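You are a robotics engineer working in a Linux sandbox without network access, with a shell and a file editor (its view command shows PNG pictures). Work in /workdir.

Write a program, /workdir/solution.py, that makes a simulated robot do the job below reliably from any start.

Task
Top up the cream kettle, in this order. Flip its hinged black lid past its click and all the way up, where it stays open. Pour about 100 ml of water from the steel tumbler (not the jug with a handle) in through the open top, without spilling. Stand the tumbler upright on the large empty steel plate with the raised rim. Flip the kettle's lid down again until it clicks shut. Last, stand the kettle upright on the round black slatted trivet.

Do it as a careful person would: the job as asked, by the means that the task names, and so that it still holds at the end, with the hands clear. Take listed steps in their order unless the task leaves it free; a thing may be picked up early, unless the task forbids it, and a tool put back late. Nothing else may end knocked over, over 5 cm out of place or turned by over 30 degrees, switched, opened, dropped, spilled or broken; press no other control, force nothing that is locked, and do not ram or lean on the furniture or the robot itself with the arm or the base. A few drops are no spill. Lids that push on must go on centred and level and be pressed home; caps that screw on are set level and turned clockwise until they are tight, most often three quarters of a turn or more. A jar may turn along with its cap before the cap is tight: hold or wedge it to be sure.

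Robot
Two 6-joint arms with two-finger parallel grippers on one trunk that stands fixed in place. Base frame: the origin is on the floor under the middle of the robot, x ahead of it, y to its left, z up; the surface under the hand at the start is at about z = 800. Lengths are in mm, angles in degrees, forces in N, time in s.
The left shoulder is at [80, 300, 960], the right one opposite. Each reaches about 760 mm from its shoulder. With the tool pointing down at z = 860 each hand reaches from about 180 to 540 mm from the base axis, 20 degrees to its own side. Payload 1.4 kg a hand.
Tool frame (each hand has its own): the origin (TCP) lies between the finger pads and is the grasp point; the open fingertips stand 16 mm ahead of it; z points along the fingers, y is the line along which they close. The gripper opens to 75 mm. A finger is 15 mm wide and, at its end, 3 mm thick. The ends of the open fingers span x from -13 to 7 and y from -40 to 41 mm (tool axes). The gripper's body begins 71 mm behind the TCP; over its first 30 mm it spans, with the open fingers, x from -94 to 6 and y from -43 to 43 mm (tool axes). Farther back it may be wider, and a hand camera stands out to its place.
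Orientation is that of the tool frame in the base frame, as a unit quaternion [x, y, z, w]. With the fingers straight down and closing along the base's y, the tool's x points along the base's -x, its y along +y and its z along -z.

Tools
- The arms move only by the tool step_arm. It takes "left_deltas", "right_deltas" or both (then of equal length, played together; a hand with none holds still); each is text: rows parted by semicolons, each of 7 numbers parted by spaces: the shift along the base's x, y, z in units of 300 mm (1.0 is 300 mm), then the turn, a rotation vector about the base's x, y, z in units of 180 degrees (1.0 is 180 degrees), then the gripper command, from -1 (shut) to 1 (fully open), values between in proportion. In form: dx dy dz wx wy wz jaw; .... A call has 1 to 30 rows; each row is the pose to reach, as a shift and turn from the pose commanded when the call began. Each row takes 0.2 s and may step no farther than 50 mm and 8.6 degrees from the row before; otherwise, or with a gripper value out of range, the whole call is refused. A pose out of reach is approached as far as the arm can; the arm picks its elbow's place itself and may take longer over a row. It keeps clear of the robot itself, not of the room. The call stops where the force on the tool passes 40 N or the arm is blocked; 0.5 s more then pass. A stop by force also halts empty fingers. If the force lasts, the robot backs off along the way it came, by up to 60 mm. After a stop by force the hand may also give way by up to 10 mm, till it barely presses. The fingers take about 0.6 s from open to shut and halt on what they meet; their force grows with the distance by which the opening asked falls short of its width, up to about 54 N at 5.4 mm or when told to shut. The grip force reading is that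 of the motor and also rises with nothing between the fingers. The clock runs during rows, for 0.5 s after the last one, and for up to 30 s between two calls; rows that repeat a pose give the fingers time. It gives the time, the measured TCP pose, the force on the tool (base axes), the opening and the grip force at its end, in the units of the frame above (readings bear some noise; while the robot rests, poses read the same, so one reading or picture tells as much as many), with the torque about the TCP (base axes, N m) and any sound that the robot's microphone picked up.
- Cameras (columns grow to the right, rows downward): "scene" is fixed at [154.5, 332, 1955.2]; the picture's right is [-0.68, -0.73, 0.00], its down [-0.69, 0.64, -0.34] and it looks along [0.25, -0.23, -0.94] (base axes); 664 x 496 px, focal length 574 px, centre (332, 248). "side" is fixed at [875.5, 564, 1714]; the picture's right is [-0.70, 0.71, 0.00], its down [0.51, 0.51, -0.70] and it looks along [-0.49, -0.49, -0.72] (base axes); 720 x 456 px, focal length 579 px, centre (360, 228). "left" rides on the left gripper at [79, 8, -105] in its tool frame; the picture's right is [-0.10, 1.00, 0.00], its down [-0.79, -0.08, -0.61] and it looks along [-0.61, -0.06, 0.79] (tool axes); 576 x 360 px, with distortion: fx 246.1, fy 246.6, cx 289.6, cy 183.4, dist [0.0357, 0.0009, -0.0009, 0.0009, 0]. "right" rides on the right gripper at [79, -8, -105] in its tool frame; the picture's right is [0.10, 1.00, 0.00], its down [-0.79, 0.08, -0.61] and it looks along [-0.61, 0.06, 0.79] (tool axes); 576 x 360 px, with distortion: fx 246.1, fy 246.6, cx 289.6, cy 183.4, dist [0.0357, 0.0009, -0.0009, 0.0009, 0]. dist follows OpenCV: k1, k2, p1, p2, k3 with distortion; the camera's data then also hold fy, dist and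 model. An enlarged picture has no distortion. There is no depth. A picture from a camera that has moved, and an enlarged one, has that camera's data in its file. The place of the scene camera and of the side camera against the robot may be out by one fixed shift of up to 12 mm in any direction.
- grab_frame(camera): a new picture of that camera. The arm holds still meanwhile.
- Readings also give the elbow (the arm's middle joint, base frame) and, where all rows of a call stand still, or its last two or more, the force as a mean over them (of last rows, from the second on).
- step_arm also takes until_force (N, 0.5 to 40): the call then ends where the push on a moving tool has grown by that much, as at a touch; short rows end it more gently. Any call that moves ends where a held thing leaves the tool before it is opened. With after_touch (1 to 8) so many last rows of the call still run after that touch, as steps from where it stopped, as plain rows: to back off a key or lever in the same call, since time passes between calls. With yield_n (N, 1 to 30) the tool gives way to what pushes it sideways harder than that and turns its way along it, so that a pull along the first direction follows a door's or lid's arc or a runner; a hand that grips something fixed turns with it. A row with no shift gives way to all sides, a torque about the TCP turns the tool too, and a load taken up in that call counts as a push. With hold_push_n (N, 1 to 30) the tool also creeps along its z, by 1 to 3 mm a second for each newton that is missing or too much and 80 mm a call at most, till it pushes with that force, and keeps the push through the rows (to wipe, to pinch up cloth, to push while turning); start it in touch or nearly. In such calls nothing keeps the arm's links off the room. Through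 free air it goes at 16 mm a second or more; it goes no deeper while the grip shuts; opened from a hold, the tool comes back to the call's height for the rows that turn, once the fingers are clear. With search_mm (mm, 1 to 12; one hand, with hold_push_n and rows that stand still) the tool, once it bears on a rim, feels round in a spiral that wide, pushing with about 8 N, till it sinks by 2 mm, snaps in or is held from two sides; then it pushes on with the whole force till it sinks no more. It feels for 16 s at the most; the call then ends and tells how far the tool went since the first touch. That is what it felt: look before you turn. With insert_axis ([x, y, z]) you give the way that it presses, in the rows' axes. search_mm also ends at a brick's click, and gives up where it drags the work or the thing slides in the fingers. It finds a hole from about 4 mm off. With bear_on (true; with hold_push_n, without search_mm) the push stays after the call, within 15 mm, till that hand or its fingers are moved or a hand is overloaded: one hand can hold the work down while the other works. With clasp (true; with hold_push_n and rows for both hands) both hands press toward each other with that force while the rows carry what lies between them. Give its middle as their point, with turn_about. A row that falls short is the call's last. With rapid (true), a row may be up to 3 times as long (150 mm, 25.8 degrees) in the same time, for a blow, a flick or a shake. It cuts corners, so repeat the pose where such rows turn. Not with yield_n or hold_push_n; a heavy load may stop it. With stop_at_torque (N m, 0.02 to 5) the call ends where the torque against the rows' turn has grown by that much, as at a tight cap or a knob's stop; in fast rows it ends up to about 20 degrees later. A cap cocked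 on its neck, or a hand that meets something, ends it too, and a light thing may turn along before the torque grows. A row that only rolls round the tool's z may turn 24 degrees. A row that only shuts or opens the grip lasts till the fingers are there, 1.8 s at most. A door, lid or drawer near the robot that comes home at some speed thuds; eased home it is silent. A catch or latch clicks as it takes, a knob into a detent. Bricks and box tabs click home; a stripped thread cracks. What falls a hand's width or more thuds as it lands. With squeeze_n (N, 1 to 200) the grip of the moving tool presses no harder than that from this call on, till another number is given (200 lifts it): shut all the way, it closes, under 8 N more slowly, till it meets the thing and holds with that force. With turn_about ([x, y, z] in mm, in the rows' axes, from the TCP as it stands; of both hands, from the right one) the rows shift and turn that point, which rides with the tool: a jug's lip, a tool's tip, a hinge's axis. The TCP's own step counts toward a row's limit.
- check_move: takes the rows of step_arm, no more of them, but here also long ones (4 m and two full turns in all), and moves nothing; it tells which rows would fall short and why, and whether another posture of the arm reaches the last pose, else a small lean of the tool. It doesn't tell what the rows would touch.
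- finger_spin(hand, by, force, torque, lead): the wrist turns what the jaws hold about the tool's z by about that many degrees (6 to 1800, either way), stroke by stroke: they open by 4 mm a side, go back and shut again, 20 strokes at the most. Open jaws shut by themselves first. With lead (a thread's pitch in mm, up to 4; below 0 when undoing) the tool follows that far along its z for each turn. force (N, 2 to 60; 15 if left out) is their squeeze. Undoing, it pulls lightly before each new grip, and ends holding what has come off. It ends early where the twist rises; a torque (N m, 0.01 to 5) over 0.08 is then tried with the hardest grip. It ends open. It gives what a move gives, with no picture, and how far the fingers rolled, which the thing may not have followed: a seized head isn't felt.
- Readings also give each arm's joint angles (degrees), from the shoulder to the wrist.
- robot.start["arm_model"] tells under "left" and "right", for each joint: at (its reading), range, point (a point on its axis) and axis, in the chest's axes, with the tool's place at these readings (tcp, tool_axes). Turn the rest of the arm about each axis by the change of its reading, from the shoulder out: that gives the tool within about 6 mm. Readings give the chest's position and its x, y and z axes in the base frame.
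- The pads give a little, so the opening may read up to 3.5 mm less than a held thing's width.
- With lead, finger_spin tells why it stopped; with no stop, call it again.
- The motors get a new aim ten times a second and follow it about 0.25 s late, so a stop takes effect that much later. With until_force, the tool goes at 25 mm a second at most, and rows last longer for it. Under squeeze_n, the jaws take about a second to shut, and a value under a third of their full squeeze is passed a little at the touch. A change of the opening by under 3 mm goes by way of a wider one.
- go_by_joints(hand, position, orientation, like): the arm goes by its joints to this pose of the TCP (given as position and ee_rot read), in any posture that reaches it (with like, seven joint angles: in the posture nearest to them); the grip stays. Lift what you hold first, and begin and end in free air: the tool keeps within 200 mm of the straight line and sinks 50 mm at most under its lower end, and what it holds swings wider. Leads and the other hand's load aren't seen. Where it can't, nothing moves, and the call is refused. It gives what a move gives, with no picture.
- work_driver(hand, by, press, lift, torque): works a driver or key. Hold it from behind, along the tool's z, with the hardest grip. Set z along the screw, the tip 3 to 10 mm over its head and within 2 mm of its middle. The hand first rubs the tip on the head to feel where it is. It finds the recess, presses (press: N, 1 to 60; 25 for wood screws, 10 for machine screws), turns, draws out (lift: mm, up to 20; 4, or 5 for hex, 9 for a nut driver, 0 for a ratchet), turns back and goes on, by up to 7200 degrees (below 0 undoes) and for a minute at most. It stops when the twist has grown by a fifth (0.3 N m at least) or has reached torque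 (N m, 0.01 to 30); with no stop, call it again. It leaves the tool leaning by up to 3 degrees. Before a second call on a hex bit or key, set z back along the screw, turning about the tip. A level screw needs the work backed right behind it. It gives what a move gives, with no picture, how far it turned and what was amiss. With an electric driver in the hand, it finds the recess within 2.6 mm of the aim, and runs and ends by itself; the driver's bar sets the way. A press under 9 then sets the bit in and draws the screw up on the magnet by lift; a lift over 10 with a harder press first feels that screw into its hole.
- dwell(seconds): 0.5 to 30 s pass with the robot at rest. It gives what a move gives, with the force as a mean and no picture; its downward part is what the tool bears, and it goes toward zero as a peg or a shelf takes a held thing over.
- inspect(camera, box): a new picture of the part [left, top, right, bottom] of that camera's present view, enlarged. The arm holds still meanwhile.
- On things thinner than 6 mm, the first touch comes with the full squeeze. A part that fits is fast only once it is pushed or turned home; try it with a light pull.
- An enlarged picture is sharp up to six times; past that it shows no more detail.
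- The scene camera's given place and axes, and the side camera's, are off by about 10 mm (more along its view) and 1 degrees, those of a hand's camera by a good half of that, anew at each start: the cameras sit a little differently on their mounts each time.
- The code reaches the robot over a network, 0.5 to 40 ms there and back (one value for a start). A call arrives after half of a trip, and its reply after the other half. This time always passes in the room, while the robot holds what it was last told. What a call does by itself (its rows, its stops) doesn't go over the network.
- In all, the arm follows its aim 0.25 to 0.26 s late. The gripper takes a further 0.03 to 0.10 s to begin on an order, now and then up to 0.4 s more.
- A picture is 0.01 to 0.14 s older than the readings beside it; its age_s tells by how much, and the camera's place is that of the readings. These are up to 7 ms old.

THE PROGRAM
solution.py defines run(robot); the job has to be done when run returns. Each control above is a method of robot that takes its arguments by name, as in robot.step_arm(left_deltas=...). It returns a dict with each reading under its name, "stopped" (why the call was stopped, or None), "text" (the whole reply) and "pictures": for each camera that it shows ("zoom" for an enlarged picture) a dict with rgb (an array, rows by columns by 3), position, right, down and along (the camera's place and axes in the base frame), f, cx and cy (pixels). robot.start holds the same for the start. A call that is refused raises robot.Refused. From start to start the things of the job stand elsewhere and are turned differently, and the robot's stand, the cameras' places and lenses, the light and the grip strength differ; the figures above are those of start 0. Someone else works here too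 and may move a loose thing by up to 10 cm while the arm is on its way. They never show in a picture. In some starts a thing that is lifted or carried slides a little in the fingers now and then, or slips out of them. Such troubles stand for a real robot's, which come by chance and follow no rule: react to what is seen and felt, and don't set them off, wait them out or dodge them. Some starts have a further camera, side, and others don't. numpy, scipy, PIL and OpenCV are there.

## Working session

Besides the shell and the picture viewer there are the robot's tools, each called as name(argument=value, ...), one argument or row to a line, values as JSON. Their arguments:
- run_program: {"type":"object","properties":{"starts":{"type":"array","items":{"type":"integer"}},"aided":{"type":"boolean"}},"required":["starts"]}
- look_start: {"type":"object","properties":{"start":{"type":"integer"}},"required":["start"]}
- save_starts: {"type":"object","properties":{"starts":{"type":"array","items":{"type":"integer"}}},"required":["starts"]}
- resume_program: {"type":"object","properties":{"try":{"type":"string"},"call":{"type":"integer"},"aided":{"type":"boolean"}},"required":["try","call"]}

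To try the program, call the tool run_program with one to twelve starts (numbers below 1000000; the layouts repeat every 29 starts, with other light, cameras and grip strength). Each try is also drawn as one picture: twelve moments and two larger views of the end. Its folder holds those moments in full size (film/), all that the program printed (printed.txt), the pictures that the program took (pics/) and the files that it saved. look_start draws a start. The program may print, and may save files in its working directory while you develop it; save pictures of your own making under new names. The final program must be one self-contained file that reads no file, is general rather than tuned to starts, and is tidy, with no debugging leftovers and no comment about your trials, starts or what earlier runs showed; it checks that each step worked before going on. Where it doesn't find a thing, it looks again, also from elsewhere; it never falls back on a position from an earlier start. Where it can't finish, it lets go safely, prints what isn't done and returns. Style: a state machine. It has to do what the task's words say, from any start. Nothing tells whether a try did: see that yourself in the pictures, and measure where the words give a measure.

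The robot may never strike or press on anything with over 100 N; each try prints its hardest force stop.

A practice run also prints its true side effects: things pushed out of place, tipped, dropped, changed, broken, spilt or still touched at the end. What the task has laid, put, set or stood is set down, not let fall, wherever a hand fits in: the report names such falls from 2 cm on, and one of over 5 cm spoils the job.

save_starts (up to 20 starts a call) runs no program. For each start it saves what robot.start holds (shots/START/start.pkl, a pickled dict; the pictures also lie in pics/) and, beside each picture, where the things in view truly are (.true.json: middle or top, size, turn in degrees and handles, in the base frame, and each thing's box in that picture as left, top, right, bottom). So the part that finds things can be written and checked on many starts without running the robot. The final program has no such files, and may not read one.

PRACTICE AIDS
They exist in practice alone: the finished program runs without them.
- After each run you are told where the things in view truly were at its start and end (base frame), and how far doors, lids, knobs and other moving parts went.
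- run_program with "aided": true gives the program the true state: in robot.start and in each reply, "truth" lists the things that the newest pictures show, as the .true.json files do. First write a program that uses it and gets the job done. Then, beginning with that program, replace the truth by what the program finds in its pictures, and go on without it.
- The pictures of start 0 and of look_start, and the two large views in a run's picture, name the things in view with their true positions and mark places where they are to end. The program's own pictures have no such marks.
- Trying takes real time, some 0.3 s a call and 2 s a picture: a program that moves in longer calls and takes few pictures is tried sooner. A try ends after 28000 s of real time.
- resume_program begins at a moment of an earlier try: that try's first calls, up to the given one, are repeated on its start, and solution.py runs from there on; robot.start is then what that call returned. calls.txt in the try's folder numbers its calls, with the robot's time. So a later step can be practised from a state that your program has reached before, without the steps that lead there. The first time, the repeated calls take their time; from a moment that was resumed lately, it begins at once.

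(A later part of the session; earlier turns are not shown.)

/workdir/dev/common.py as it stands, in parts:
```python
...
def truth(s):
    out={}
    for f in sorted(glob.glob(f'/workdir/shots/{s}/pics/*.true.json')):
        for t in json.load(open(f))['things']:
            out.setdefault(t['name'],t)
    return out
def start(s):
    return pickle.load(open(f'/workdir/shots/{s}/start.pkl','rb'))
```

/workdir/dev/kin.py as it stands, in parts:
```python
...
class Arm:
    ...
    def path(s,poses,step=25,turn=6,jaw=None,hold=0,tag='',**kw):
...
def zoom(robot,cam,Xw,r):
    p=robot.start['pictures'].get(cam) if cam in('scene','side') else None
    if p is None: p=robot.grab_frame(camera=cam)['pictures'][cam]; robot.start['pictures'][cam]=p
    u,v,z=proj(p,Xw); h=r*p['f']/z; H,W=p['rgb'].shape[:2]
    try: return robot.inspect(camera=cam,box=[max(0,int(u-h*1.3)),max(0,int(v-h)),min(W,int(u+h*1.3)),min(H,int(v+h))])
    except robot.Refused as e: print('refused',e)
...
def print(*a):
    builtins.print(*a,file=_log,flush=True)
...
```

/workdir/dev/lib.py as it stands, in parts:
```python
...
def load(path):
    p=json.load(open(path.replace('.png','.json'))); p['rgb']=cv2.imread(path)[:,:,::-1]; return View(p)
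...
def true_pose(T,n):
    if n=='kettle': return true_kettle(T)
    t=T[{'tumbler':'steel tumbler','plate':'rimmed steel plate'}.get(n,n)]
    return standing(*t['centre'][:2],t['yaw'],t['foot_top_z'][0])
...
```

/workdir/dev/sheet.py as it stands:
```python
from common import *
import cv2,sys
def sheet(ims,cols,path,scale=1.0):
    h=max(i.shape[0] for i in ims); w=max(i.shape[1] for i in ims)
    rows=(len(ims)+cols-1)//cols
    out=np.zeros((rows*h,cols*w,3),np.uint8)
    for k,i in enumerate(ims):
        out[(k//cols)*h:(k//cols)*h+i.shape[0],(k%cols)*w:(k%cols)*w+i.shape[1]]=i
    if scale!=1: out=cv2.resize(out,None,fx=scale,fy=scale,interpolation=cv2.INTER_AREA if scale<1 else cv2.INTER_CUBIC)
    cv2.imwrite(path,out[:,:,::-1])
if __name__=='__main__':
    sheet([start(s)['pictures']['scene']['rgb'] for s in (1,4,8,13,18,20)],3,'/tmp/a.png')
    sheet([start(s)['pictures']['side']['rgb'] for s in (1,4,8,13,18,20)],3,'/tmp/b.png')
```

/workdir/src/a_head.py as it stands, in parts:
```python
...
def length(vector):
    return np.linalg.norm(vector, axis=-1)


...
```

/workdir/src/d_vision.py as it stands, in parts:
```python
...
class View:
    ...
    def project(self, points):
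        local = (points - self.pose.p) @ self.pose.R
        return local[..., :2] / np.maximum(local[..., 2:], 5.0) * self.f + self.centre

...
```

```bash
cd /workdir && cat src/h_search.py src/i_eyes.py src/j_water.py
```

```text
# ---------------------------------------------------------------- finding things

ROUND_PART = {**SHAPES, "kettle": kettle_body(0.0) + skin(circles([(0, 200), (58, 200), (0, 210)])),
              "trivet": TRIVET_RING}
YAWS = {"kettle": range(0, 360, 8), "trivet": range(0, 180, 6), "tumbler": [0], "plate": [0]}


def peaks(view, field, shape, count):
    """The places on the counter, within the arms' reach, where a round shape agrees best with the edges."""
    places, scores, shifts = [], [], grid(57, 3)
    for x, y in product(range(380, 750, 117), range(-470, 600, 117)):
        line = Outline(view, shape.placed(standing(x, y)), 160, border=-1000)
        if len(line) > 25:
            places.append(shifts + (x, y, COUNTER))
            scores.append(line.agreement(field, view.project(line.points + shifts[:, None])))
    if not places:
        return
    places, scores = np.vstack(places), np.concatenate(scores)
    for _ in range(count):
        best = places[scores.argmax()]
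        scores[length(places - best) < 25] = -1
        yield best


def candidates(view, name, shape, cover=None):
    """Likely poses of a thing in a wide picture, the best first, each with its score."""
    field, shifts, found = view.edge_field(1.0), grid(8, 2), []
    for place in peaks(view, field, ROUND_PART[name], 5):
        tries = []
        for yaw in YAWS[name]:
            pose = Pose(place, rot(yaw * Z))
            line = Outline(view, shape.placed(pose), 400, cover)
            if len(line) > 40:
                scores = line.agreement(field, view.project(line.points + shifts[:, None]))
                tries.append((scores.max() * len(line) / (len(line) + 60), pose.shifted(shifts[scores.argmax()])))
        found += sorted(tries, key=lambda one: -one[0])[:1]
    return sorted(found, key=lambda one: -one[0])


class Eyes:
    """Keeps the room's picture of the things, and the arms' errors, true to what the cameras show."""

    SURE = 0.5      # share of an outline that lies on edges when the thing is really there

    def __init__(self, robot, room):
        self.robot, self.room = robot, room
        self.frames = {name: View(picture) for name, picture in robot.start["pictures"].items()}
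        self.scene = self.frames["scene"].pose

    def picture(self, camera, pose, points=None, balls=()):
        """A new view from a camera that stands at pose, enlarged round some points."""
        frame = self.frames[camera].from_pose(pose)
        if points is None:
            return View(self.robot.grab_frame(camera=camera)["pictures"][camera], balls).from_pose(pose)
        uv = np.clip(frame.project(points), 0, frame.size)
        pad = 25 * frame.scale(points.mean(0))
        half = np.clip(((np.ptp(uv, axis=0) / 2 + pad) / frame.size).max(), 1 / 12, 1 / 2) * frame.size
        middle = np.clip((uv.min(0) + uv.max(0)) / 2, half, frame.size - half)
        corners = [int(round(value)) for value in (*(middle - half), *(middle + half))]
        return View(self.robot.inspect(camera=camera, box=corners)["pictures"]["zoom"], balls).from_pose(pose)

    def look(self, points=None, arm=None):
        """A view from overhead, or from an arm's camera."""
        balls = np.vstack([other.balls(other.pose) for other in self.room.arms if other is not arm]) + (0, 0, 0, 6)
        if arm:
            return self.picture(arm.name, arm.pose @ arm.mount, points, balls)
        return self.picture("scene", self.scene, points, balls)

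    def cover(self, *names):
        """All that may hide the things named."""
        room = self.room
        return joined([(fingers(arm.gap) + PALM).placed(arm.pose) for arm in room.arms]
                      + [room.placed(name) for name in room.poses if name not in names])

    def survey(self):
        """Find all things, and the overhead camera's true pose from them and the robot's own stand."""
        given, spread = self.frames["scene"].pose, [3, 3, 3, 0.6, 0.6, 0.6]
        wide = self.look().from_pose(given)
        error, _ = fit(lambda x: [(wide.from_pose(given.nudged(x)), STAND, None)],
                       [0, 0, 0, *aim_error(wide, STAND, None, 24)], spread, (12, 8, 5, 3), np.zeros(6), 800)
        self.scene = given.nudged(error)
        self.room.poses.clear()
        views = {name: self.find(name, wide=wide.from_pose(self.scene)) for name in SHAPES}
        views = {name: view for name, view in views.items() if view}
        found = dict(self.room.poses)
        parts = {name: (self.room.shape(name), self.cover(name)) for name in views}

        def poses(x):
            return {name: slid(found[name], x[6 + 3 * k:]) for k, name in enumerate(views)}

        def scene(x):
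            camera = given.nudged(x)
            return [(wide.from_pose(camera), STAND, None)] + [
                (views[name].from_pose(camera), parts[name][0].placed(pose), parts[name][1])
                for name, pose in poses(x).items()]

        x, support = fit(scene, [*error] + [0, 0, 0] * len(views), spread + [20, 20, 5] * len(views),
                         (3, 2, 1.5, 1, 1), np.zeros(6 + 3 * len(views)), 800)
        self.scene = given.nudged(x)
        self.room.poses.update(poses(x))
        note("survey", x[:6], support * 100); [note_pose("  ", n, p) for n, p in self.room.poses.items()]  #D

    def measure(self, name, pose, arm=None):
        """Fit a standing thing near a pose. Gives the view, the pose, its support and the share in view."""
        shape, cover = self.room.shape(name), self.cover(name)
        view = self.look(pose(shape.points), arm)
        x, support = fit(lambda x: [(view, shape.placed(slid(pose, x)), cover)], np.zeros(3), (8, 8, 4),
                         (8, 5, 3, 2, 1.5, 1.2), count=600)
        placed = shape.placed(slid(pose, x))
        share = len(Outline(view, placed, 200, cover)) / max(len(Outline(view.unhidden(), placed, 200, border=-1000)), 1)
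        note_pose("measure", name, slid(pose, x), "sup", support[0], "share", share); note_fit(name, [(view, placed, cover)])  #D
        return view, slid(pose, x), support[0], share

    def find(self, name, arm=None, wide=None):
        """Search for a thing. Gives the close view that shows it, if there is one."""
        for score, pose in candidates(wide or self.look(arm=arm), name, self.room.shape(name), self.cover(name))[:3]:
            note("candidate", name, score)  #D
            view, pose, support, share = self.measure(name, self.room.resting(name, pose), arm)
            if support > self.SURE and share > 0.25:
                self.room.poses[name] = pose
                return view
        return None

    def check(self, name):
        """See whether a thing is where it was, else search for it. Tells whether its place is known."""
        if name in self.room.poses:
            _, pose, support, share = self.measure(name, self.room.poses[name])
            if share < 0.15:
                return True
            if support > self.SURE:
                self.room.poses[name] = pose
                return True
        return self.find(name) is not None

    def calibrate_mount(self, arm):
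        """Find where a hand's camera sits, from the outlines of the fingers."""
        given = arm.first_reading.inverse() @ self.frames[arm.name].pose
        shots = []
        for gap in (20, 75):
            arm.set_jaw(gap)
            tips = fingers(75).points
            shots.append((self.picture(arm.name, given, tips[tips[:, 2] > -40]), fingers(arm.gap), PALM))
        arm.mount = self.fit_mount(given, shots)

    def fit_mount(self, given, shots):
        def scene(x):
            return [(view.from_pose(given.nudged(x)), shape, cover) for view, shape, cover in shots]

        x, support = fit(scene, [*-best_shift(shots, 28), 0, 0, 0], [4] * 3 + [0.2] * 3,
                         (4, 3, 2, 1.5, 1, 0.7, 0.5), np.zeros(6))
        note("mount", x, support * 100); note_fit("mount", scene(x)[1:])  #D
        if support.min() < self.SURE:
            raise Trouble("a hand's camera does not show the fingers clearly")
        return given.nudged(x)

    def camera_pose(self, arm, view):
        """Where a hand's camera stood, from the things in its view, and the support for that."""
        hand = (fingers(arm.gap) + PALM).placed(arm.mount.inverse())
        things = joined(self.room.placed(name) for name in self.room.poses)

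        def scene(change):
            camera = view.pose.nudged(change)
            return [(view.from_pose(camera), things, hand.placed(camera))]

        turn = aim_error(view, self.room.placed("kettle"), hand.placed(view.pose), 42)
        turn, _ = fit(lambda x: scene(np.append(np.zeros(3), x)), turn, (4, 4, 4), (12, 9, 6), np.zeros(3), 2000)
        change, support = fit(scene, [0, 0, 0, *turn], [5] * 3 + [4] * 3, (8, 6, 4, 3, 2, 2), np.zeros(6), 2000)
        note("camera", arm.name, change, support * 100); note_fit("camera", scene(change))  #D
        return view.pose.nudged(change), support[0]

    def calibrate_joints(self, arm, sightings):
        """Find an arm's joint offsets from its camera's true poses; a sighting is (joints, pose)."""
        target = self.room.poses["kettle"](100 * Z)

        def misses(error):
            rows = [error[:6] / 3, error[6:] / 2]
            for q, seen in sightings:
                camera = arm.true_pose(q, error) @ arm.mount
                rows += [turn_of(camera.R @ seen.R.T) / 0.5, (camera.inverse()(target) - seen.inverse()(target)) / 2]
            return np.concatenate(rows)

        arm.error = arm.offsets = least_squares(misses, np.zeros(9), loss="soft_l1").x
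        note("offsets", arm.name, arm.error, "rest", np.abs(misses(arm.error)[9:].reshape(-1, 6)).max(0) * [.5, .5, .5, 2, 2, 2])  #D

    def sight(self, arm, name):
        """Trim an arm's error by a close look at the thing that it is about to take."""
        shape, cover = self.room.placed(name), self.cover(name)
        view = self.look(shape.points, arm)
        shift, support = fit(lambda x: [(view, shape.placed(Pose(x)), cover)], best_shift([(view, shape, cover)], 18),
                             (1.5, 1.5, 1.5), (2.5, 1.5, 1.2, 1), np.zeros(3), 700)
        note("sight", arm.name, name, shift, support * 100); note_fit("sight", [(view, shape.placed(Pose(shift)), cover)])  #D
        if support[0] < 0.45:
            raise Trouble(f"the {name} is not where it was")
        arm.error = arm.error - np.append(np.zeros(6), shift)

    def see_load(self, arm):
        """Find how a thing lies in the hand, from overhead and from the hand's own camera."""
        load, hand = arm.load, arm.pose
        shape, cover = self.room.shape(load.name), self.cover(load.name)
        pose = hand @ load.pose
        views = [self.look(pose(shape.points)), self.look(pose(shape.points), arm)]

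        def lying(x):
            return pose.turned(x[3:6], hand.p).shifted(x[:3])

        def scene(x):
            placed = shape.placed(lying(x))
            return [(views[0].from_pose(self.scene.shifted(x[6:])), placed, cover), (views[1], placed, cover)]

        x, support = fit(scene, np.zeros(9), [4, 4, 4, 3, 3, 3, 1, 1, 1], (10, 8, 6, 4, 3, 2, 1.5, 1.2), count=600)
        note_pose("see_load", load.name, lying(x), x, support * 100); note_fit("load", scene(x))  #D
        if support.max() < 0.4:
            raise Trouble(f"the {load.name} is not seen in the hand")
        load.pose = hand.inverse() @ lying(x)
        arm.error = arm.error - np.append(np.zeros(6), x[6:])


# ---------------------------------------------------------------- water

PORTION = 100.0


def water_volume(level, tilt=0.0):
    """Millilitres in the tumbler when, so tilted, the water stands at a level on its low side."""
    z = np.arange(3.25, TUMBLER_HEIGHT, 0.5)
    r = inner_radius(z)
    reach = (inner_radius(level) + (z - level) / max(np.tan(np.radians(tilt)), 0.007)) / r
    angle = np.arccos(np.clip(reach, -1, 1))
    return np.sum(r ** 2 * (angle - np.sin(angle) * np.cos(angle))) * 0.5 / 1000


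def inner_radius(z):
    return np.interp(z, (4, 95), (26.0, 35.1))


def tilt_keeping(volume):
    """The tilt at which so much water just stays in the tumbler."""
    tilts = np.arange(96.0, 0, -2)
    return np.interp(volume, [water_volume(TUMBLER_HEIGHT, tilt) for tilt in tilts], tilts)
```

```bash
cd /workdir && cat src/k_job.py; cat dev/build.sh dev/prelude.py dev/lib.py dev/ed.py; cat /tmp/x.py
```

```text
# ---------------------------------------------------------------- the job

class Job:
    """A state machine: each state is a method that does one step, checks it and gives the next state."""

    def __init__(self, robot):
        self.robot = robot
        self.arms = [Arm(robot, name) for name in ("left", "right")]
        self.room = Room(self.arms)
        self.eyes = Eyes(robot, self.room)
        self.kettle_weight = KETTLE_WEIGHT
        self.spot = None
        self.poured = False

    def run(self):
        state = self.survey
        while state:
            note("=====", state.__name__)  #D
            state = state()

    # moves that the states share

    def travel(self, arm, goal, speed=180.0):
        arm.follow(self.room.route(arm, goal), speed)

    def park(self):
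        for arm in self.arms:
            if span(arm.pose, arm.park) > 60:
                self.travel(arm, arm.park)

    def reach(self, arm, name, near, grip, gap):
        """Bring the open fingers round a thing, after a close look at it."""
        self.arm, arm.jaw = arm, 75.0
        self.travel(arm, near)
        arm.settle(near, 4)
        self.eyes.sight(arm, name)
        arm.jaw = gap
        arm.follow([near.toward(grip, 0.3)], 60)
        arm.settle(near.toward(grip, 0.3))
        arm.follow([grip], 50)
        arm.settle(grip, tries=2)
        if length(arm.pose.p - grip.p) > 8:
            raise Trouble(f"the fingers did not get round the {name}")

    def lift(self, arm, load, weight, height):
        arm.load = load
        raised = arm.pose.shifted(height * Z)
        arm.follow([raised], 45, weight=weight)
        arm.weigh()
        arm.settle(raised, 4)

    def set_down(self, arm, spot):
        """Lower a load on to a spot till it stands, and let go."""
        name, down = arm.load.name, spot @ arm.load.pose.inverse()
        arm.follow([down.shifted(14 * Z)], 50)
        arm.settle(down.shifted(14 * Z), 3)
        arm.follow([down], 25)
        for depth in (6, 14, 22, 30):
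            arm.follow([down.shifted(-depth * Z)], 25, weight=0.0, touching=True)
            if arm.pose.p[2] - arm.aim.p[2] > 4:
                break
        note_pose("set down", name, arm.pose @ arm.load.pose)  #D
        self.room.poses[name] = self.room.resting(name, arm.pose @ arm.load.pose)
        arm.load = None
        arm.set_jaw(75.0 if name == "tumbler" else HANDLE_GAP)
        arm.follow([drawn_back(arm.pose)], 70)

    def swing_lid(self, first, last):
        _, (arm, *how) = plan_lid(self.room, first, np.clip(last, 0, LID_OPEN))
        kettle = self.room.poses["kettle"]
        way = [knob_grip(kettle, *how, angle) for angle in np.linspace(first, last, 15)]
        self.reach(arm, "kettle", backed(way[0], STANDOFF), way[0], KNOB_GAP)
        arm.set_jaw(0, squeeze=20)
        arm.follow(way[1:], 70)
        note_pose("swung", "kettle", kettle)  #D
        arm.set_jaw(KNOB_GAP)
        self.room.lid = np.clip(last, 0, LID_OPEN)
        arm.follow([backed(arm.pose, STANDOFF)], 80)

    # states

    def survey(self):
        for arm in self.arms:
            arm.follow([arm.pose.shifted(110 * Z), arm.park], 180)
        self.eyes.survey()
        return self.calibrate

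    def calibrate(self):
        kettle = self.room.poses["kettle"].p
        for arm in self.arms:
            self.eyes.calibrate_mount(arm)
            shots = []
            for aside, pitch, roll in ((-30, 46, 45), (0, 62, 0), (22, 50, -45)):
                azimuth = bearing(kettle - arm.base) + aside * arm.side
                pose = Pose(kettle - 240 * heading(azimuth) + 260 * Z, tool(azimuth, pitch, roll * arm.side))
                if arm.margin(pose) > 3:
                    self.travel(arm, pose)
                    shots.append((self.eyes.look(arm=arm), arm.q))
            self.eyes.calibrate_joints(arm, shots)
            self.park()
        return self.open_lid

    def open_lid(self):
        self.swing_lid(0, LID_OPEN + 3)
        self.park()
        self.eyes.check("kettle")
        return self.take_tumbler

    def take_tumbler(self):
        self.eyes.check("tumbler")
        _, (arm, azimuth) = plan_tumbler(self.room)
        tumbler = self.room.poses["tumbler"]
        grip = tumbler_grip(tumbler, azimuth)
        self.reach(arm, "tumbler", drawn_back(grip), grip, 75.0)
        note_pose("reached", "tumbler", tumbler)  #D
        arm.set_jaw(0, squeeze=30)
        note_pose("gripped", "tumbler", tumbler)  #D
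        self.lift(arm, tumbler_load(0.0, tumbler.inverse() @ grip, arm.gap), TUMBLER_WEIGHT, 40)
        self.eyes.see_load(arm)
        return self.pour

    def pour(self):
        arm = self.arm
        _, how = plan_pour(self.room, arm)

        def tilted(tilt):
            return pouring(self.room.poses["kettle"], arm.load, *how, tilt)

        self.travel(arm, tilted(25), 110)
        self.eyes.see_load(arm)
        arm.follow([tilted(35)], 60)
        arm.settle(tilted(35))
        arm.follow([tilted(tilt) for tilt in np.linspace(35, 65, 6)], 35)
        self.robot.dwell(seconds=2)
        self.eyes.see_load(arm)
        arm.follow([tilted(tilt) for tilt in np.linspace(65, 25, 6)], 90)
        return self.place_tumbler

    def place_tumbler(self):
        arm = self.arm
        self.eyes.check("plate")
        plate = self.room.poses["plate"].p
        turn = bearing(arm.load.pose.R[2])
        spots = [standing(*plate[:2], azimuth - turn, COUNTER + PLATE_FLOOR) for azimuth, _ in azimuths(arm, plate)]
        spot = max(spots, key=lambda s: min(arm.margin(s @ arm.load.pose.inverse()), arm.margin(drawn_back(s @ arm.load.pose.inverse())), 20) - 0.05 * abs(wrap(s.yaw + turn)))
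        self.travel(arm, spot.shifted(45 * Z) @ arm.load.pose.inverse(), 130)
        self.eyes.see_load(arm)
        self.set_down(arm, spot)
        self.park()
        self.eyes.check("tumbler")
        return self.shut_lid

    def shut_lid(self):
        self.eyes.check("kettle")
        self.swing_lid(LID_OPEN, -12)
        self.park()
        return self.take_kettle

    def take_kettle(self):
        self.eyes.check("kettle")
        self.eyes.check("trivet")
        trivet = self.room.poses["trivet"].p
        goals = [(standing(*trivet[:2], yaw, COUNTER + TRIVET_TOP), 0.0) for yaw in range(0, 360, 20)]
        arm, grip, self.spot = plan_carry(self.room, goals, kettle_stops(self.room))
        pose = self.room.poses["kettle"] @ grip
        self.reach(arm, "kettle", drawn_back(pose), pose, HANDLE_GAP)
        arm.set_jaw(0)
        self.lift(arm, kettle_load(grip, 0.0, arm.gap), self.kettle_weight, LIFT)
        self.eyes.see_load(arm)
        return self.place_kettle

    def place_kettle(self):
        arm = self.arm
        above = self.spot.shifted(LIFT * Z - (self.spot.p[2] - COUNTER) * Z)
        arm.follow([above @ arm.load.pose.inverse()], 90)
        self.eyes.see_load(arm)
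        self.set_down(arm, self.spot)
        self.park()
        self.eyes.check("kettle")


def run(robot):
    Job(robot).run()
#!/bin/bash
# build.sh          : practice build with logging
# build.sh final    : the tidy program
# build.sh FILE     : practice build with FILE's run()
cd /workdir
if [ "$1" = final ]; then cat src/*.py | grep -v '#D$' > solution.py
else cat src/*.py $1 dev/prelude.py > solution.py; fi
python3 -m py_compile solution.py && rm -rf __pycache__ && wc -l solution.py
import pickle as _pickle, time as _time
np.set_printoptions(precision=1, suppress=True, linewidth=200)
_LOG = open("log.txt", "w")
_STATE = dict(n=0, truth={}, time=0, rec=[])
_NAMES = {"tumbler": "steel tumbler", "plate": "rimmed steel plate"}
def note(*a):
    print(f"[{_STATE['n']} {_STATE['time']:.0f}s]", *[round(float(x), 2) if isinstance(x, (float, np.floating)) else x for x in a], file=_LOG, flush=True)
def note_move(arm, r):
    extra = {k: v for k, v in r.items() if k.split('_', 1)[-1] not in ('position', 'ee_rot', 'force', 'mean force', 'torque', 'finger_gap', 'gripper_force', 'joint angles', 'elbow') and not k.startswith('chest') and 'joints allow' not in k and k not in ('text', 'truth', 'pictures', 'time') and v is not None}
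    p = arm.pose
    note("   mv", arm.name[0], p.p, "e", p.p - arm.aim.p, turn_of(p.R @ arm.aim.R.T), "F", np.array(r[arm.name + "_force"]), "gap", arm.gap, "w", arm.load.weight if arm.load else "", *(["!!", extra] if extra else []))
    w = arm.load.weight if arm.load else 0
    _pickle.dump((arm.name, arm.solve(arm.command), arm.q, arm.joints(arm.aim), arm.lean, arm.sag(arm.q, 1.0) if arm.load else np.zeros(6), w), open("moves.pkl", "ab"))
def _true(name):
    T = _STATE["truth"]
    if _NAMES.get(name, name) not in T: return None
    t = T[_NAMES.get(name, name)]
    if name == "kettle" and "kettle lid" in T:
        l = T["kettle lid"]; yaw = t["yaw"]
        c = np.mean([np.array(p) - q * heading(yaw) for p, q in ((l["pivot"], 58.5), (t["handles"][0], 122), (t["centre"], 28))], 0)
        return np.array([c[0], c[1], t["foot_top_z"][0], yaw, t["tilt"], l["now"]])
    return np.array([*t["centre"][:2], t["foot_top_z"][0], t["yaw"], t["tilt"]])
def note_pose(tag, name, pose, *a):
    note(tag, name, np.array([*pose.p, pose.yaw, pose.tilt]), *a, "TRUE", _true(name))
class _Robot:
    def __init__(s, r):
        s._r = r; s.start = r.start; s.Refused = r.Refused; s._keep("start", {}, r.start)
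    def _keep(s, n, kw, r):
        if r.get("truth"):
            t = r["truth"]; _STATE["truth"].update({x["name"]: x for x in (t["things"] if isinstance(t, dict) else t)})
        _STATE["time"] = r.get("time", _STATE["time"])
        _pickle.dump((_STATE["n"], n, kw, {k: v for k, v in r.items() if k != "pictures"}), open("replies.pkl", "ab"))
    def __getattr__(s, n):
        def f(**kw):
            _STATE["n"] += 1; r = getattr(s._r, n)(**kw); s._keep(n, kw, r); return r
        return f
def note_fit(tag, terms):
    for k, (v, m, c) in enumerate(terms):
        im = (255 * (v.rgb / 255.) ** 0.7).astype(np.uint8)
        for u, w in Outline(v, m, 1000, c).uv: im[int(round(w)), int(round(u))] = (0, 255, 0)
        cv2.imwrite(f"f{_STATE['n']:03d}_{tag}{k}.png", im[:, :, ::-1])
_run = run
def run(robot):
    t = _time.process_time()
    try: _run(_Robot(robot))
    finally: note("END cpu", _time.process_time() - t)
import glob as _g, json, sys, time, os, pickle
for _f in sorted(_g.glob('/workdir/src/[a-y]_*.py')):
    exec(compile(open(_f).read(),_f,'exec'))
from common import truth, start
from sheet import sheet
np.set_printoptions(precision=1,suppress=True,linewidth=170)
def load(path):
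    p=json.load(open(path.replace('.png','.json'))); p['rgb']=cv2.imread(path)[:,:,::-1]; return View(p)
def true_kettle(T):
    l=T['kettle lid']; k=T['kettle']
    P=[l['pivot'],k['handles'][0],k['centre']]; Q=[(58.5,0),(122,0),(28,0)]
    if abs(l['now'])<0.1: P+=[l['centre'],l['handles'][0]]; Q+=[(0,0),(-16,0)]
    yaw=np.degrees(np.arctan2(-l['axis'][0],l['axis'][1])); yaw+=0.5*wrap(k['yaw']-yaw)
    c=np.mean([np.array(p)-q[0]*heading(yaw) for p,q in zip(P,Q)],0)
    return standing(c[0],c[1],yaw,k['foot_top_z'][0])
def true_pose(T,n):
    if n=='kettle': return true_kettle(T)
    t=T[{'tumbler':'steel tumbler','plate':'rimmed steel plate'}.get(n,n)]
    return standing(*t['centre'][:2],t['yaw'],t['foot_top_z'][0])
def draw(view,meshes,k=1,cover=None,count=900,gain=1.0):
    im=cv2.resize(view.rgb,None,fx=k,fy=k,interpolation=cv2.INTER_CUBIC)
    if gain!=1: im=(255*(im/255.)**(1/gain)).astype(np.uint8)
    for m in meshes if isinstance(meshes,(list,tuple)) else [meshes]:
        for u,v in (Outline(view,m,count,cover).uv+0.5)*k-0.5:
            im[int(round(v)),int(round(u))]=(0,255,0)
    return im
def nudge(pose,x): return Pose(pose.p+x[:3],rot(x[3:6])@pose.R)
def shift_align(view,mesh,px=150,blur=2.5):
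    o=Outline(view,mesh,300); F=view.edge_field(blur)
    g=np.arange(-px,px+1,2.); D=np.stack(np.meshgrid(g,g),-1).reshape(-1,2)
    sc=o.agreement(F,o.uv[None]+D[:,None]); d=D[sc.argmax()]
    c=o.uv.mean(0); r=lambda uv: unit(view.pose.R@np.append((uv-view.centre)/view.f,1))
    return np.degrees(np.cross(r(c+d),r(c))),sc.max()
def data(s,tag=''): return [d for d in pickle.load(open(f'/workdir/runs/008_start{s}/data.pkl','rb')) if tag in d['tag']]
class Fake:
    def __init__(s,st): s.start=st
def note_move(*a): pass
def note(*a):
    if os.environ.get('V'): print(*a)
def note_fit(*a): pass
def note_pose(*a): pass
def records(path):
    out=[]; f=open(path,'rb')
    while True:
        try: out.append(pickle.load(f))
        except EOFError: return out
def things(r):
    t=r.get('truth') or []; return {x['name']:x for x in (t['things'] if isinstance(t,dict) else t)}
def run_data(run):
    """call number -> dict(call, kw, reply, picture path, last readings, truth so far)"""
    d=sorted(_g.glob(f'/workdir/runs/{run}*'))[-1]; pics=[p for p in sorted(_g.glob(d+'/pics/*.png')) if '/000_' not in p]; out={}; T={}; last=None
    for n,c,kw,r in records(d+'/replies.pkl'):
        T={**T,**things(r)}
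        if 'left_position' in r: last=r
        out[n]=dict(call=c,kw=kw,reply=r,read=last,truth=T,pic=pics.pop(0) if c in('grab_frame','inspect') and pics else None)
    return out
def read_pose(r,h): return Pose(r[h+'_position'],Rotation.from_quat(r[h+'_ee_rot']).as_matrix())
def sub(f,*pairs):
    p='/workdir/src/'+f; s=open(p).read()
    for a,b in zip(pairs[::2],pairs[1::2]):
        assert s.count(a)==1,(f,a,s.count(a)); s=s.replace(a,b)
    open(p,'w').write(s)
def cut(f,a,b,new):
    p='/workdir/src/'+f; s=open(p).read(); i=s.index(a); j=s.index(b,i+1) if b else len(s)
    open(p,'w').write(s[:i]+new+s[j:])
WAY,SPEED,RISE=-110,35,25
def run(robot):
    job=Job(robot); L,R=job.arms; room=job.room; eyes=job.eyes
    L.offsets=L.error=np.r_[1.4,.6,.4,.4,2.4,.3,0,0,0]; R.error=np.r_[-1.5,2.5,-1.9,4.4,0,1.3,0,0,0]
    L.mount=(L.reading.inverse()@eyes.frames['left'].pose).nudged(np.r_[12.1,16.6,-8.3,.4,.1,-.1]); eyes.scene=eyes.scene.nudged(np.r_[-7.6,4.3,-23.3,.3,.9,-.4])
    room.poses=dict(kettle=standing(524,14.8,-82),tumbler=standing(542,171),plate=standing(450,414),trivet=standing(480,-210,90)); room.lid=74.6
    g=tumbler_grip(-20).shifted(room.poses['tumbler'].p); near=above_rim(g)
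    job.travel(L,near); eyes.sight(L,'tumbler'); L.jaw=RIM_GAP; L.follow([near]); L.creep(near,g); note_pose('at','tumbler',g)
    L.set_jaw(0); note_pose('grip','tumbler',g)
    L.load=tumbler_load(0,L.gap); L.follow([g.shifted(50*Z)],45,weight=2.3); eyes.see_load(L)
    tilted=lambda t: pouring(room.poses['kettle'],L.load,AZ,AZ+WAY,RISE,t)
    best=[]
    for AZ in range(-100,0,10): best.append((round(min(min(L.margin(tilted(t)),room.clearance(L,tilted(t))) for t in (30,45,55,68))),AZ))
    note(best); AZ=max(best)[1]
    job.travel(L,tilted(30),110); L.follow([tilted(35)],60)
    for t in (48,58,66):
        L.follow([tilted(t)],SPEED); note_pose('tilt','tumbler',L.pose@L.load.pose)
        eyes.picture('side',eyes.frames['side'].pose,box((470,-30,950),(620,110,1100)).points)
    robot.dwell(seconds=2); eyes.see_load(L)
    L.follow([tilted(t) for t in (55,45,35,30)],90)
    robot.grab_frame(camera='side')
_E=Eyes.__init__
def _init(s,robot,room):
    robot.start['pictures']={c:robot.grab_frame(camera=c)['pictures'][c] for c in('scene','side','left')}; _E(s,robot,room)
Eyes.__init__=_init
```

View /workdir/start0/pics/000_scene.png

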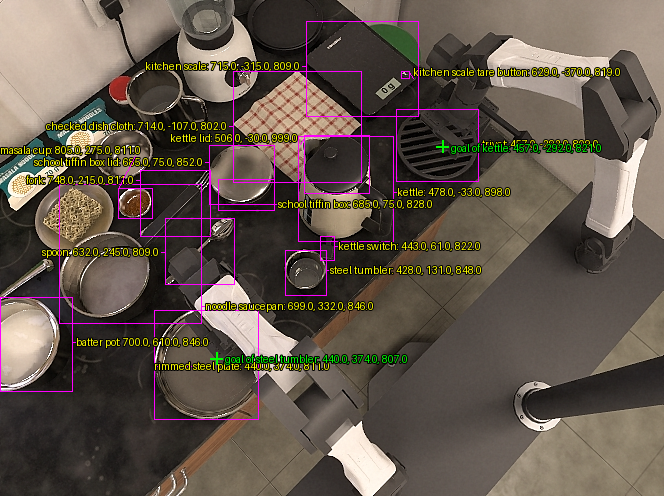

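```bash
cd /workdir && cat dev/cover.py dev/common.py dev/show.py; ls runs; python3 - <<'E'
import sys; sys.path.insert(0,'dev')
from lib import *
T=truth(0)
for k,v in T.items(): print(k,{a:b for a,b in v.items() if a not in('name','box')})
for s in range(29):
    T=truth(s)
    k=true_pose(T,'kettle')
    print(s,'K',k.p[:2].round(),round(k.yaw),'T',true_pose(T,'tumbler').p[:2].round(),'P',true_pose(T,'plate').p[:2].round(),'Tr',true_pose(T,'trivet').p[:2].round(), 'side' in start(s)['pictures'])
E
nproc
```

```text
from lib import *
def setup(s):
    rng=np.random.default_rng(s)
    st=start(s%29); T=truth(s%29); arms=[Arm(Fake(st),n) for n in('left','right')]
    for a in arms: a.q=a.solve(a.park)
    room=Room(arms); room.poses={n:true_pose(T,n) for n in SHAPES}
    if s>=29: room.poses['kettle']=standing(*room.poses['kettle'].p[:2],rng.uniform(-180,180))
    return room,arms
if __name__=='__main__':
  for s in map(int,sys.argv[1:]):
    room,arms=setup(s); K=room.poses['kettle']; t0=time.time()
    print(s,K.p[:2],' '.join('%d:%.0f'%(y,work_cost(room,standing(*K.p[:2],y),arms[0])) for y in range(-160,80,15)).replace('inf','-'),'%.0fs'%(time.time()-t0))
import json, pickle, glob, numpy as np, os
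def truth(s):
    out={}
    for f in sorted(glob.glob(f'/workdir/shots/{s}/pics/*.true.json')):
        for t in json.load(open(f))['things']:
            out.setdefault(t['name'],t)
    return out
def start(s):
    return pickle.load(open(f'/workdir/shots/{s}/start.pkl','rb'))
import sys,glob,cv2
from sheet import sheet
# show.py RUN cols scale pattern...
run=sorted(glob.glob(f'/workdir/runs/{sys.argv[1]}'))
fs=[f for r in run for p in sys.argv[4:] for f in sorted(glob.glob(f'{r}/{p}'))]
print(*[f.split('/')[-1] for f in fs])
sheet([cv2.imread(f)[:,:,::-1] for f in fs],int(sys.argv[2]),'/tmp/a.png',float(sys.argv[3]))
003_start13
003_start20
004_start13
005_start0
006_start14
006_start5
007_start3
008_start22
008_start38
008_start4
008_start9
009_start1
009_start8
010_start24
011_start24
012_start24
013_start24
kettle lid {'centre': [506.0, -30.0, 999.0], 'handles': [[522.0, -28.0, 1022.0]], 'moves': 'turns', 'axis': [0.11, -0.99, 0.0], 'pivot': [448.0, -36.0, 999.0], 'now': -0.0, 'shut_open': [0.0, 82.0]}
steel tumbler {'centre': [428.0, 131.0, 848.0], 'size': [78.0, 76.0, 96.0], 'yaw': 92.0, 'tilt': 0, 'foot_top_z': [800.0, 896.0]}
kettle {'centre': [478.0, -33.0, 898.0], 'size': [219.0, 156.0, 196.0], 'yaw': -173.0, 'tilt': 0, 'foot_top_z': [800.0, 996.0], 'handles': [[385.0, -43.0, 913.0]]}
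rimmed steel plate {'centre': [440.0, 374.0, 811.0], 'size': [218.0, 213.0, 21.0], 'yaw': 173.0, 'tilt': 0, 'foot_top_z': [800.0, 821.0]}
trivet {'centre': [457.0, -292.0, 809.0], 'size': [180.0, 180.0, 18.0], 'yaw': 58.0, 'tilt': 0, 'foot_top_z': [800.0, 818.0]}
kettle switch {'centre': [443.0, 61.0, 822.0], 'handles': [[440.0, 65.0, 826.0]], 'moves': 'turns', 'axis': [-0.8, -0.59, 0.0], 'pivot': [466.0, 29.0, 822.0], 'now': -0.0, 'shut_open': [0.0, 14.0]}
kitchen scale tare button {'centre': [629.0, -370.0, 819.0], 'handles': [[629.0, -370.0, 821.0]], 'moves': 'slides', 'axis': [0.0, 0.0, -1.0], 'now': -0.0, 'shut_open': [0.0, 2.0]}
spoon {'centre': [632.0, 245.0, 809.0], 'size': [189.0, 39.0, 18.0], 'yaw': -88.0, 'tilt': 0, 'foot_top_z': [800.0, 818.0], 'handles': [[631.0, 271.0, 808.0]]}
noodle saucepan {'centre': [699.0, 332.0, 846.0], 'size': [328.0, 168.0, 92.0], 'yaw': -87.0, 'tilt': 0, 'foot_top_z': [800.0, 892.0]}
kitchen scale {'centre': [715.0, -315.0, 809.0], 'size': [170.0, 220.0, 18.0], 'yaw': -90.0, 'tilt': 0, 'foot_top_z': [800.0, 818.0]}
school tiffin box lid {'centre': [685.0, 75.0, 852.0], 'size': [138.0, 134.0, 20.0], 'yaw': -90.0, 'tilt': 0, 'foot_top_z': [842.0, 862.0]}
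school tiffin box {'centre': [685.0, 75.0, 828.0], 'size': [128.0, 126.0, 55.0], 'yaw': -90.0, 'tilt': 0, 'foot_top_z': [800.0, 855.0]}
fork {'centre': [748.0, 215.0, 811.0], 'size': [195.0, 25.0, 22.0], 'yaw': -90.0, 'tilt': 0, 'foot_top_z': [800.0, 822.0], 'handles': [[748.0, 242.0, 807.0]]}
checked dish cloth {'centre': [714.0, -107.0, 802.0], 'corners': [[819.0, -207.0, 801.0], [815.0, -5.0, 801.0], [610.0, -5.0, 804.0], [612.0, -211.0, 801.0]], 'top_z': 812.0, 'own_corners': [[610.0, -5.0, 804.0], [612.0, -211.0, 801.0], [819.0, -207.0, 801.0], [815.0, -5.0, 801.0]], 'lies_open': 1.0}
masala cup {'centre': [805.0, 275.0, 811.0], 'size': [70.0, 68.0, 21.0], 'yaw': -90.0, 'tilt': 0, 'foot_top_z': [800.0, 821.0]}
batter pot {'centre': [700.0, 610.0, 846.0], 'size': [172.0, 168.0, 91.0], 'yaw': -90.0, 'tilt': 0, 'foot_top_z': [800.0, 891.0]}
0 K [506. -30.] -173 T [428. 131.] P [440. 374.] Tr [ 457. -292.] True
1 K [620. -83.] -90 T [572.  65.] P [543. 335.] Tr [ 580. -310.] True
2 K [468. -46.] -169 T [394. 165.] P [446. 374.] Tr [ 499. -282.] True
3 K [540.  58.] -172 T [507. 206.] P [504. 445.] Tr [ 527. -187.] True
4 K [498. -42.] 8 T [506. 196.] P [547. 420.] Tr [ 559. -300.] True
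5 K [ 549. -128.] 172 T [496.  65.] P [499. 311.] Tr [ 487. -334.] True
6 K [570. -33.] -90 T [519. 120.] P [511. 318.] Tr [ 519. -293.] True
7 K [549. -31.] -84 T [462. 162.] P [513. 368.] Tr [ 485. -288.] True
8 K [ 515. -101.] 72 T [520. 111.] P [467. 322.] Tr [ 470. -345.] True
9 K [502. -54.] 107 T [574. 166.] P [514. 406.] Tr [ 462. -269.] True
10 K [620. -33.] -90 T [495. 165.] P [569. 346.] Tr [ 541. -294.] True
11 K [516.   8.] -121 T [460. 176.] P [505. 405.] Tr [ 530. -260.] True
12 K [490. -80.] 142 T [472. 135.] P [446. 310.] Tr [ 489. -340.] True
13 K [502. -76.] 15 T [431.  99.] P [496. 416.] Tr [ 496. -336.] True
14 K [523. -43.] 100 T [458. 172.] P [521. 369.] Tr [ 481. -276.] True
15 K [487. -23.] -14 T [487. 144.] P [525. 334.] Tr [ 494. -283.] True
16 K [510. -16.] 98 T [545. 198.] P [529. 524.] Tr [ 558. -244.] True
17 K [519. -33.] 26 T [496. 174.] P [580. 350.] Tr [ 593. -303.] True
18 K [481. -26.] 88 T [446. 267.] P [457. 463.] Tr [ 480. -260.] True
19 K [457. -21.] -14 T [509. 173.] P [518. 454.] Tr [ 486. -283.] True
20 K [ 571. -155.] 102 T [655.  63.] P [582. 258.] Tr [ 630. -360.] True
21 K [527. -72.] -91 T [575.  83.] P [555. 342.] Tr [ 560. -330.] True
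22 K [570.  17.] -90 T [495. 219.] P [498. 439.] Tr [ 530. -210.] True
23 K [467.  -0.] 14 T [561. 188.] P [500. 373.] Tr [ 519. -261.] True
24 K [520.  17.] -90 T [542. 171.] P [450. 414.] Tr [ 480. -210.] True
25 K [528.  31.] 3 T [515. 226.] P [572. 422.] Tr [ 580. -210.] True
26 K [502.   5.] 180 T [459. 152.] P [484. 340.] Tr [ 492. -299.] True
27 K [ 531. -103.] 84 T [516. 119.] P [565. 338.] Tr [ 558. -338.] True
28 K [465. -51.] -4 T [432. 138.] P [437. 419.] Tr [ 468. -244.] True
2
```

```bash
cd /workdir && ls runs/011_start24 runs/011_start24/pics runs/008_start4/pics runs/009_start1 runs/009_start1/pics | head -150; cat runs/013_start24/log.txt; cat dev/sheet.py
```

```text
runs/008_start4/pics:
000_left.json
000_left.png
000_right.json
000_right.png
000_scene.json
000_scene.png
000_side.json
000_side.png
007_scene.json
007_scene.png
008_side.json
008_side.png
009_zoom.json
009_zoom.png
010_zoom.json
010_zoom.png
011_zoom.json
011_zoom.png
012_zoom.json
012_zoom.png
013_zoom.json
013_zoom.png
014_zoom.json
014_zoom.png
015_zoom.json
015_zoom.png
016_zoom.json
016_zoom.png
017_zoom.json
017_zoom.png
018_zoom.json
018_zoom.png
020_zoom.json
020_zoom.png
022_zoom.json
022_zoom.png
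024_zoom.json
024_zoom.png
027_zoom.json
027_zoom.png
029_zoom.json
029_zoom.png
031_left.json
031_left.png
032_zoom.json
032_zoom.png
035_left.json
035_left.png
036_zoom.json
036_zoom.png
039_left.json
039_left.png
040_zoom.json
040_zoom.png
043_left.json
043_left.png
046_left.json
046_left.png
048_left.json
048_left.png
049_zoom.json
049_zoom.png
052_left.json
052_left.png
056_left.json
056_left.png
059_left.json
059_left.png
060_zoom.json
060_zoom.png
063_zoom.json
063_zoom.png
066_zoom.json
066_zoom.png
068_zoom.json
068_zoom.png
070_zoom.json
070_zoom.png
072_zoom.json
072_zoom.png
075_right.json
075_right.png
076_zoom.json
076_zoom.png
078_right.json
078_right.png
079_zoom.json
079_zoom.png
082_right.json
082_right.png
083_zoom.json
083_zoom.png
085_right.json
085_right.png
088_right.json
088_right.png
090_right.json
090_right.png
091_zoom.json
091_zoom.png
094_right.json
094_right.png
098_right.json
098_right.png
101_right.json
101_right.png
102_zoom.json
102_zoom.png

runs/009_start1:
calls.txt
data.pkl
film
film.png
log.txt
moves.pkl
pics
printed.txt
replies.pkl
solution.py

runs/009_start1/pics:
000_left.json
000_left.png
000_right.json
000_right.png
000_scene.json
000_scene.png
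000_side.json
000_side.png
004_scene.json
004_scene.png
005_zoom.json
005_zoom.png
006_zoom.json
006_zoom.png
007_zoom.json
007_zoom.png
008_zoom.json
008_zoom.png
010_zoom.json
010_zoom.png
012_zoom.json
012_zoom.png
015_left.json
015_left.png
017_zoom.json
017_zoom.png
020_left.json
[4 92s]    mv l [537.6 211.4 935.7] e [ 2.  -0.5  1.7] [ 0.  -0.6  0.2] F [-4.5  0.7 -1.3] gap 75.1 w 
[5 92s] sight left tumbler [-1.1  1.8 -2.4] [78.]
[6 93s]    mv l [538.  210.9 936.7] e [ 2.4 -1.   2.7] [ 0.1 -0.6 -0.3] F [ 1.1 -1.2  0.3] gap 36.0 w 
[7 95s]    mv l [540.2 208.7 913.1] e [-2.8 -0.  -1.7] [-0.3  0.6 -0.1] F [-0.5 -0.7  2.3] gap 36.0 w 
[8 96s]    mv l [548.1 206.  896.3] e [-1.3  0.1 -1.7] [-0.1  0.4 -0. ] F [-2.4  0.7  0.2] gap 36.0 w 
[9 97s]    mv l [553.9 203.9 886.5] e [-0.1 -0.   0.5] [0.2 0.2 0. ] F [-4.8  1.6  1. ] gap 36.0 w 
[9 97s] at tumbler [554.  203.9 886.  164.4 131.9] TRUE [542. 171. 800. -22.   0.]
[10 99s]    mv l [555.2 200.2 889.3] e [ 1.3 -3.7  3.3] [-1.  -0.2 -0.1] F [-3.4  0.9  2.4] gap 8.8 w 
[10 99s] grip tumbler [554.  203.9 886.  164.4 131.9] TRUE [547. 171. 799. -21.   3.]
[11 101s]    mv l [553.8 206.3 926. ] e [ -0.2   2.4 -10. ] [ 1.4  0.6 -0. ] F [-0.3 -0.7 -4.6] gap 8.2 w 2.3
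[13 101s] see_load tumbler [552.3 189.5 831.5 -19.1  11. ] [ 3.4  0.7 -3.4  8.7 -5.   0.9  0.5  0.1  0.1] [80.9 69.6] TRUE [546. 180. 826. -21.   9.]
[13 101s] [(-12, -100), (-12, -90), (-12, -80), (-12, -70), (-12, -60), (1, -50), (7, -40), (14, -30), (10, -20), (3, -10)]
[14 105s]    mv l [ 573.9   77.6 1131.2] e [-0.5  1.8  7.5] [-0.7 -0.5  0.2] F [-6.7  4.  -7.2] gap 8.2 w 2.3
[15 106s]    mv l [ 574.6   73.  1112.6] e [ 2.3 -1.  -5.3] [ 0.3  0.7 -0.4] F [ 4.1 -1.   0. ] gap 8.2 w 2.3
[16 110s]    mv l [ 565.6   67.5 1103.6] e [ 0.4 -0.6 -1.3] [0.  0.1 0.3] F [ 5.1 -2.6  0.2] gap 8.2 w 2.3
[16 110s] tilt tumbler [ 609.9   86.3 1020.5  -36.    48. ] TRUE [578.  63. 983. -38.  47.]
[18 112s]    mv l [ 558.4   62.  1106.7] e [ 0.1 -0.4  4.1] [-0.4 -0.7 -0.2] F [ 4.  -2.6  0.1] gap 8.2 w 2.3
[18 112s] tilt tumbler [ 614.3   88.7 1033.4  -39.3   58.3] TRUE [580.  63. 989. -42.  57.]
[20 114s]    mv l [ 552.9   57.4 1103.5] e [0.7 0.2 4. ] [ 0.  -0.6  0.2] F [ 5.1 -2.7  0.5] gap 7.8 w 2.3
[20 114s] tilt tumbler [ 615.8   91.2 1039.4  -41.5   66.5] TRUE [579.  63. 992. -44.  65.]
[24 117s] see_load tumbler [ 613.6   90.8 1040.4  -42.4   66.2] [-2.4  0.6  1.3 -0.   0.3 -0.9 -0.2  1.   0.1] [87.3 80.7] TRUE [579.  62. 992. -44.  65.]
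[25 120s]    mv l [ 573.4   75.3 1128.9] e [-2.6  0.8  7.1] [-0.3 -1.3 -0.7] F [-6.9  3.9 -4. ] gap 7.5 w 2.3
[26 120s] END cpu 1.58
from common import *
import cv2,sys
def sheet(ims,cols,path,scale=1.0):
    h=max(i.shape[0] for i in ims); w=max(i.shape[1] for i in ims)
    rows=(len(ims)+cols-1)//cols
    out=np.zeros((rows*h,cols*w,3),np.uint8)
    for k,i in enumerate(ims):
        out[(k//cols)*h:(k//cols)*h+i.shape[0],(k%cols)*w:(k%cols)*w+i.shape[1]]=i
    if scale!=1: out=cv2.resize(out,None,fx=scale,fy=scale,interpolation=cv2.INTER_AREA if scale<1 else cv2.INTER_CUBIC)
    cv2.imwrite(path,out[:,:,::-1])
if __name__=='__main__':
    sheet([start(s)['pictures']['scene']['rgb'] for s in (1,4,8,13,18,20)],3,'/tmp/a.png')
    sheet([start(s)['pictures']['side']['rgb'] for s in (1,4,8,13,18,20)],3,'/tmp/b.png')
```

```bash
cd /workdir && ls runs/*/ | grep -i tumbler; python3 - <<'E'
import sys; sys.path.insert(0,'dev')
from lib import *
ims=[]
for d in sorted(_g.glob('runs/0*')):
    s=int(d.split('start')[1]); T=truth(s); t=true_pose(T,'tumbler').p+50*Z
    for p in sorted(_g.glob(d+'/pics/*zoom.png')):
        j=json.load(open(p.replace('.png','.json')))
        if j['position'][2]>1850 and j['f']>2500:
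            v=load(p)
            if length(v.project(t)-v.size/2)<120:
                print(p); u=(v.size/2).astype(int); ims.append(v.rgb[u[1]-200:u[1]+200,u[0]-200:u[0]+200]); break
sheet(ims,4,'/tmp/a.png',1.0)
E
```

```text
f005_tumbler0.jpg
f005_tumbler0.jpg
f046_tumbler0.jpg
f081_tumbler0.jpgTraceback (most recent call last):
  File "<stdin>", line 4, in <module>
NameError: name '_g' is not defined
```

View /tmp/a.png

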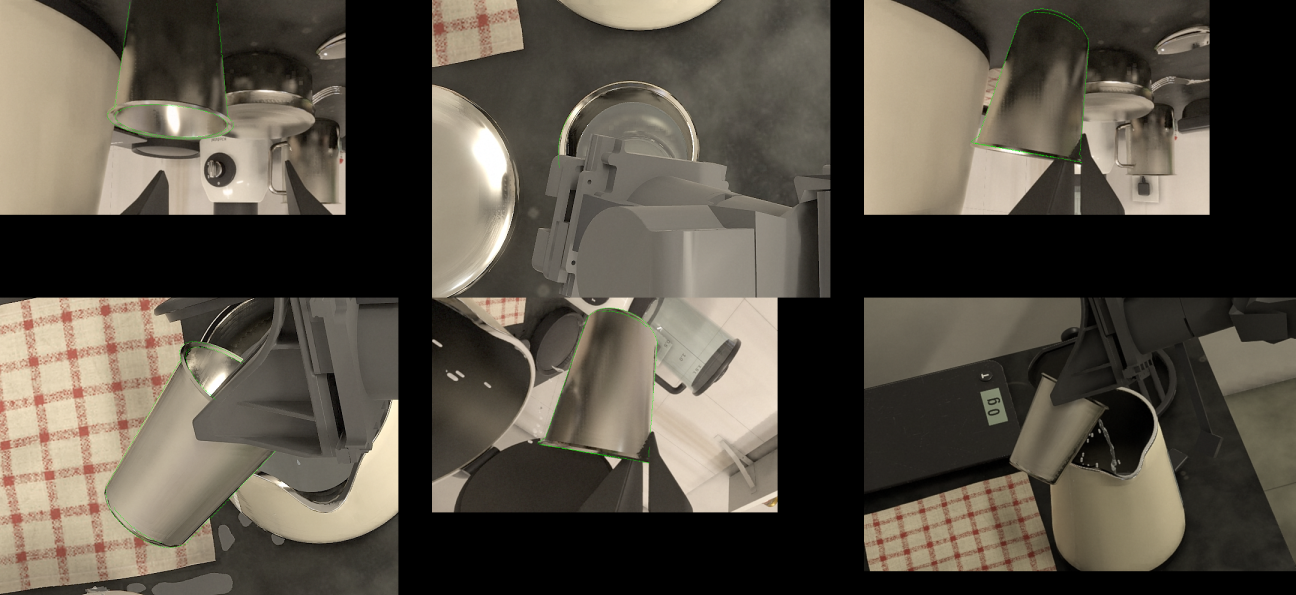

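```bash
cd /workdir && python3 - <<'E'
import sys,glob; sys.path.insert(0,'dev')
from lib import *
ims=[]
for d in sorted(glob.glob('runs/0*')):
    s=int(d.split('start')[1]); T=truth(s); t=true_pose(T,'tumbler').p+50*Z
    for p in sorted(glob.glob(d+'/pics/*zoom.png')):
        j=json.load(open(p.replace('.png','.json')))
        if j['position'][2]>1850 and j['f']>2500:
            v=load(p)
            if length(v.project(t)-v.size/2)<120:
                print(p); u=(v.size/2).astype(int); ims.append(v.rgb[u[1]-200:u[1]+200,u[0]-200:u[0]+200]); break
sheet(ims,4,'/tmp/a.png',1.0)
E
```

```text
runs/003_start13/pics/002_zoom.png
runs/003_start20/pics/002_zoom.png
runs/008_start22/pics/010_zoom.png
runs/008_start38/pics/010_zoom.png
runs/008_start4/pics/010_zoom.png
runs/008_start9/pics/010_zoom.png
runs/009_start1/pics/006_zoom.png
runs/009_start8/pics/006_zoom.png
runs/010_start24/pics/006_zoom.png
runs/011_start24/pics/006_zoom.png
runs/013_start24/pics/071_zoom.png
```

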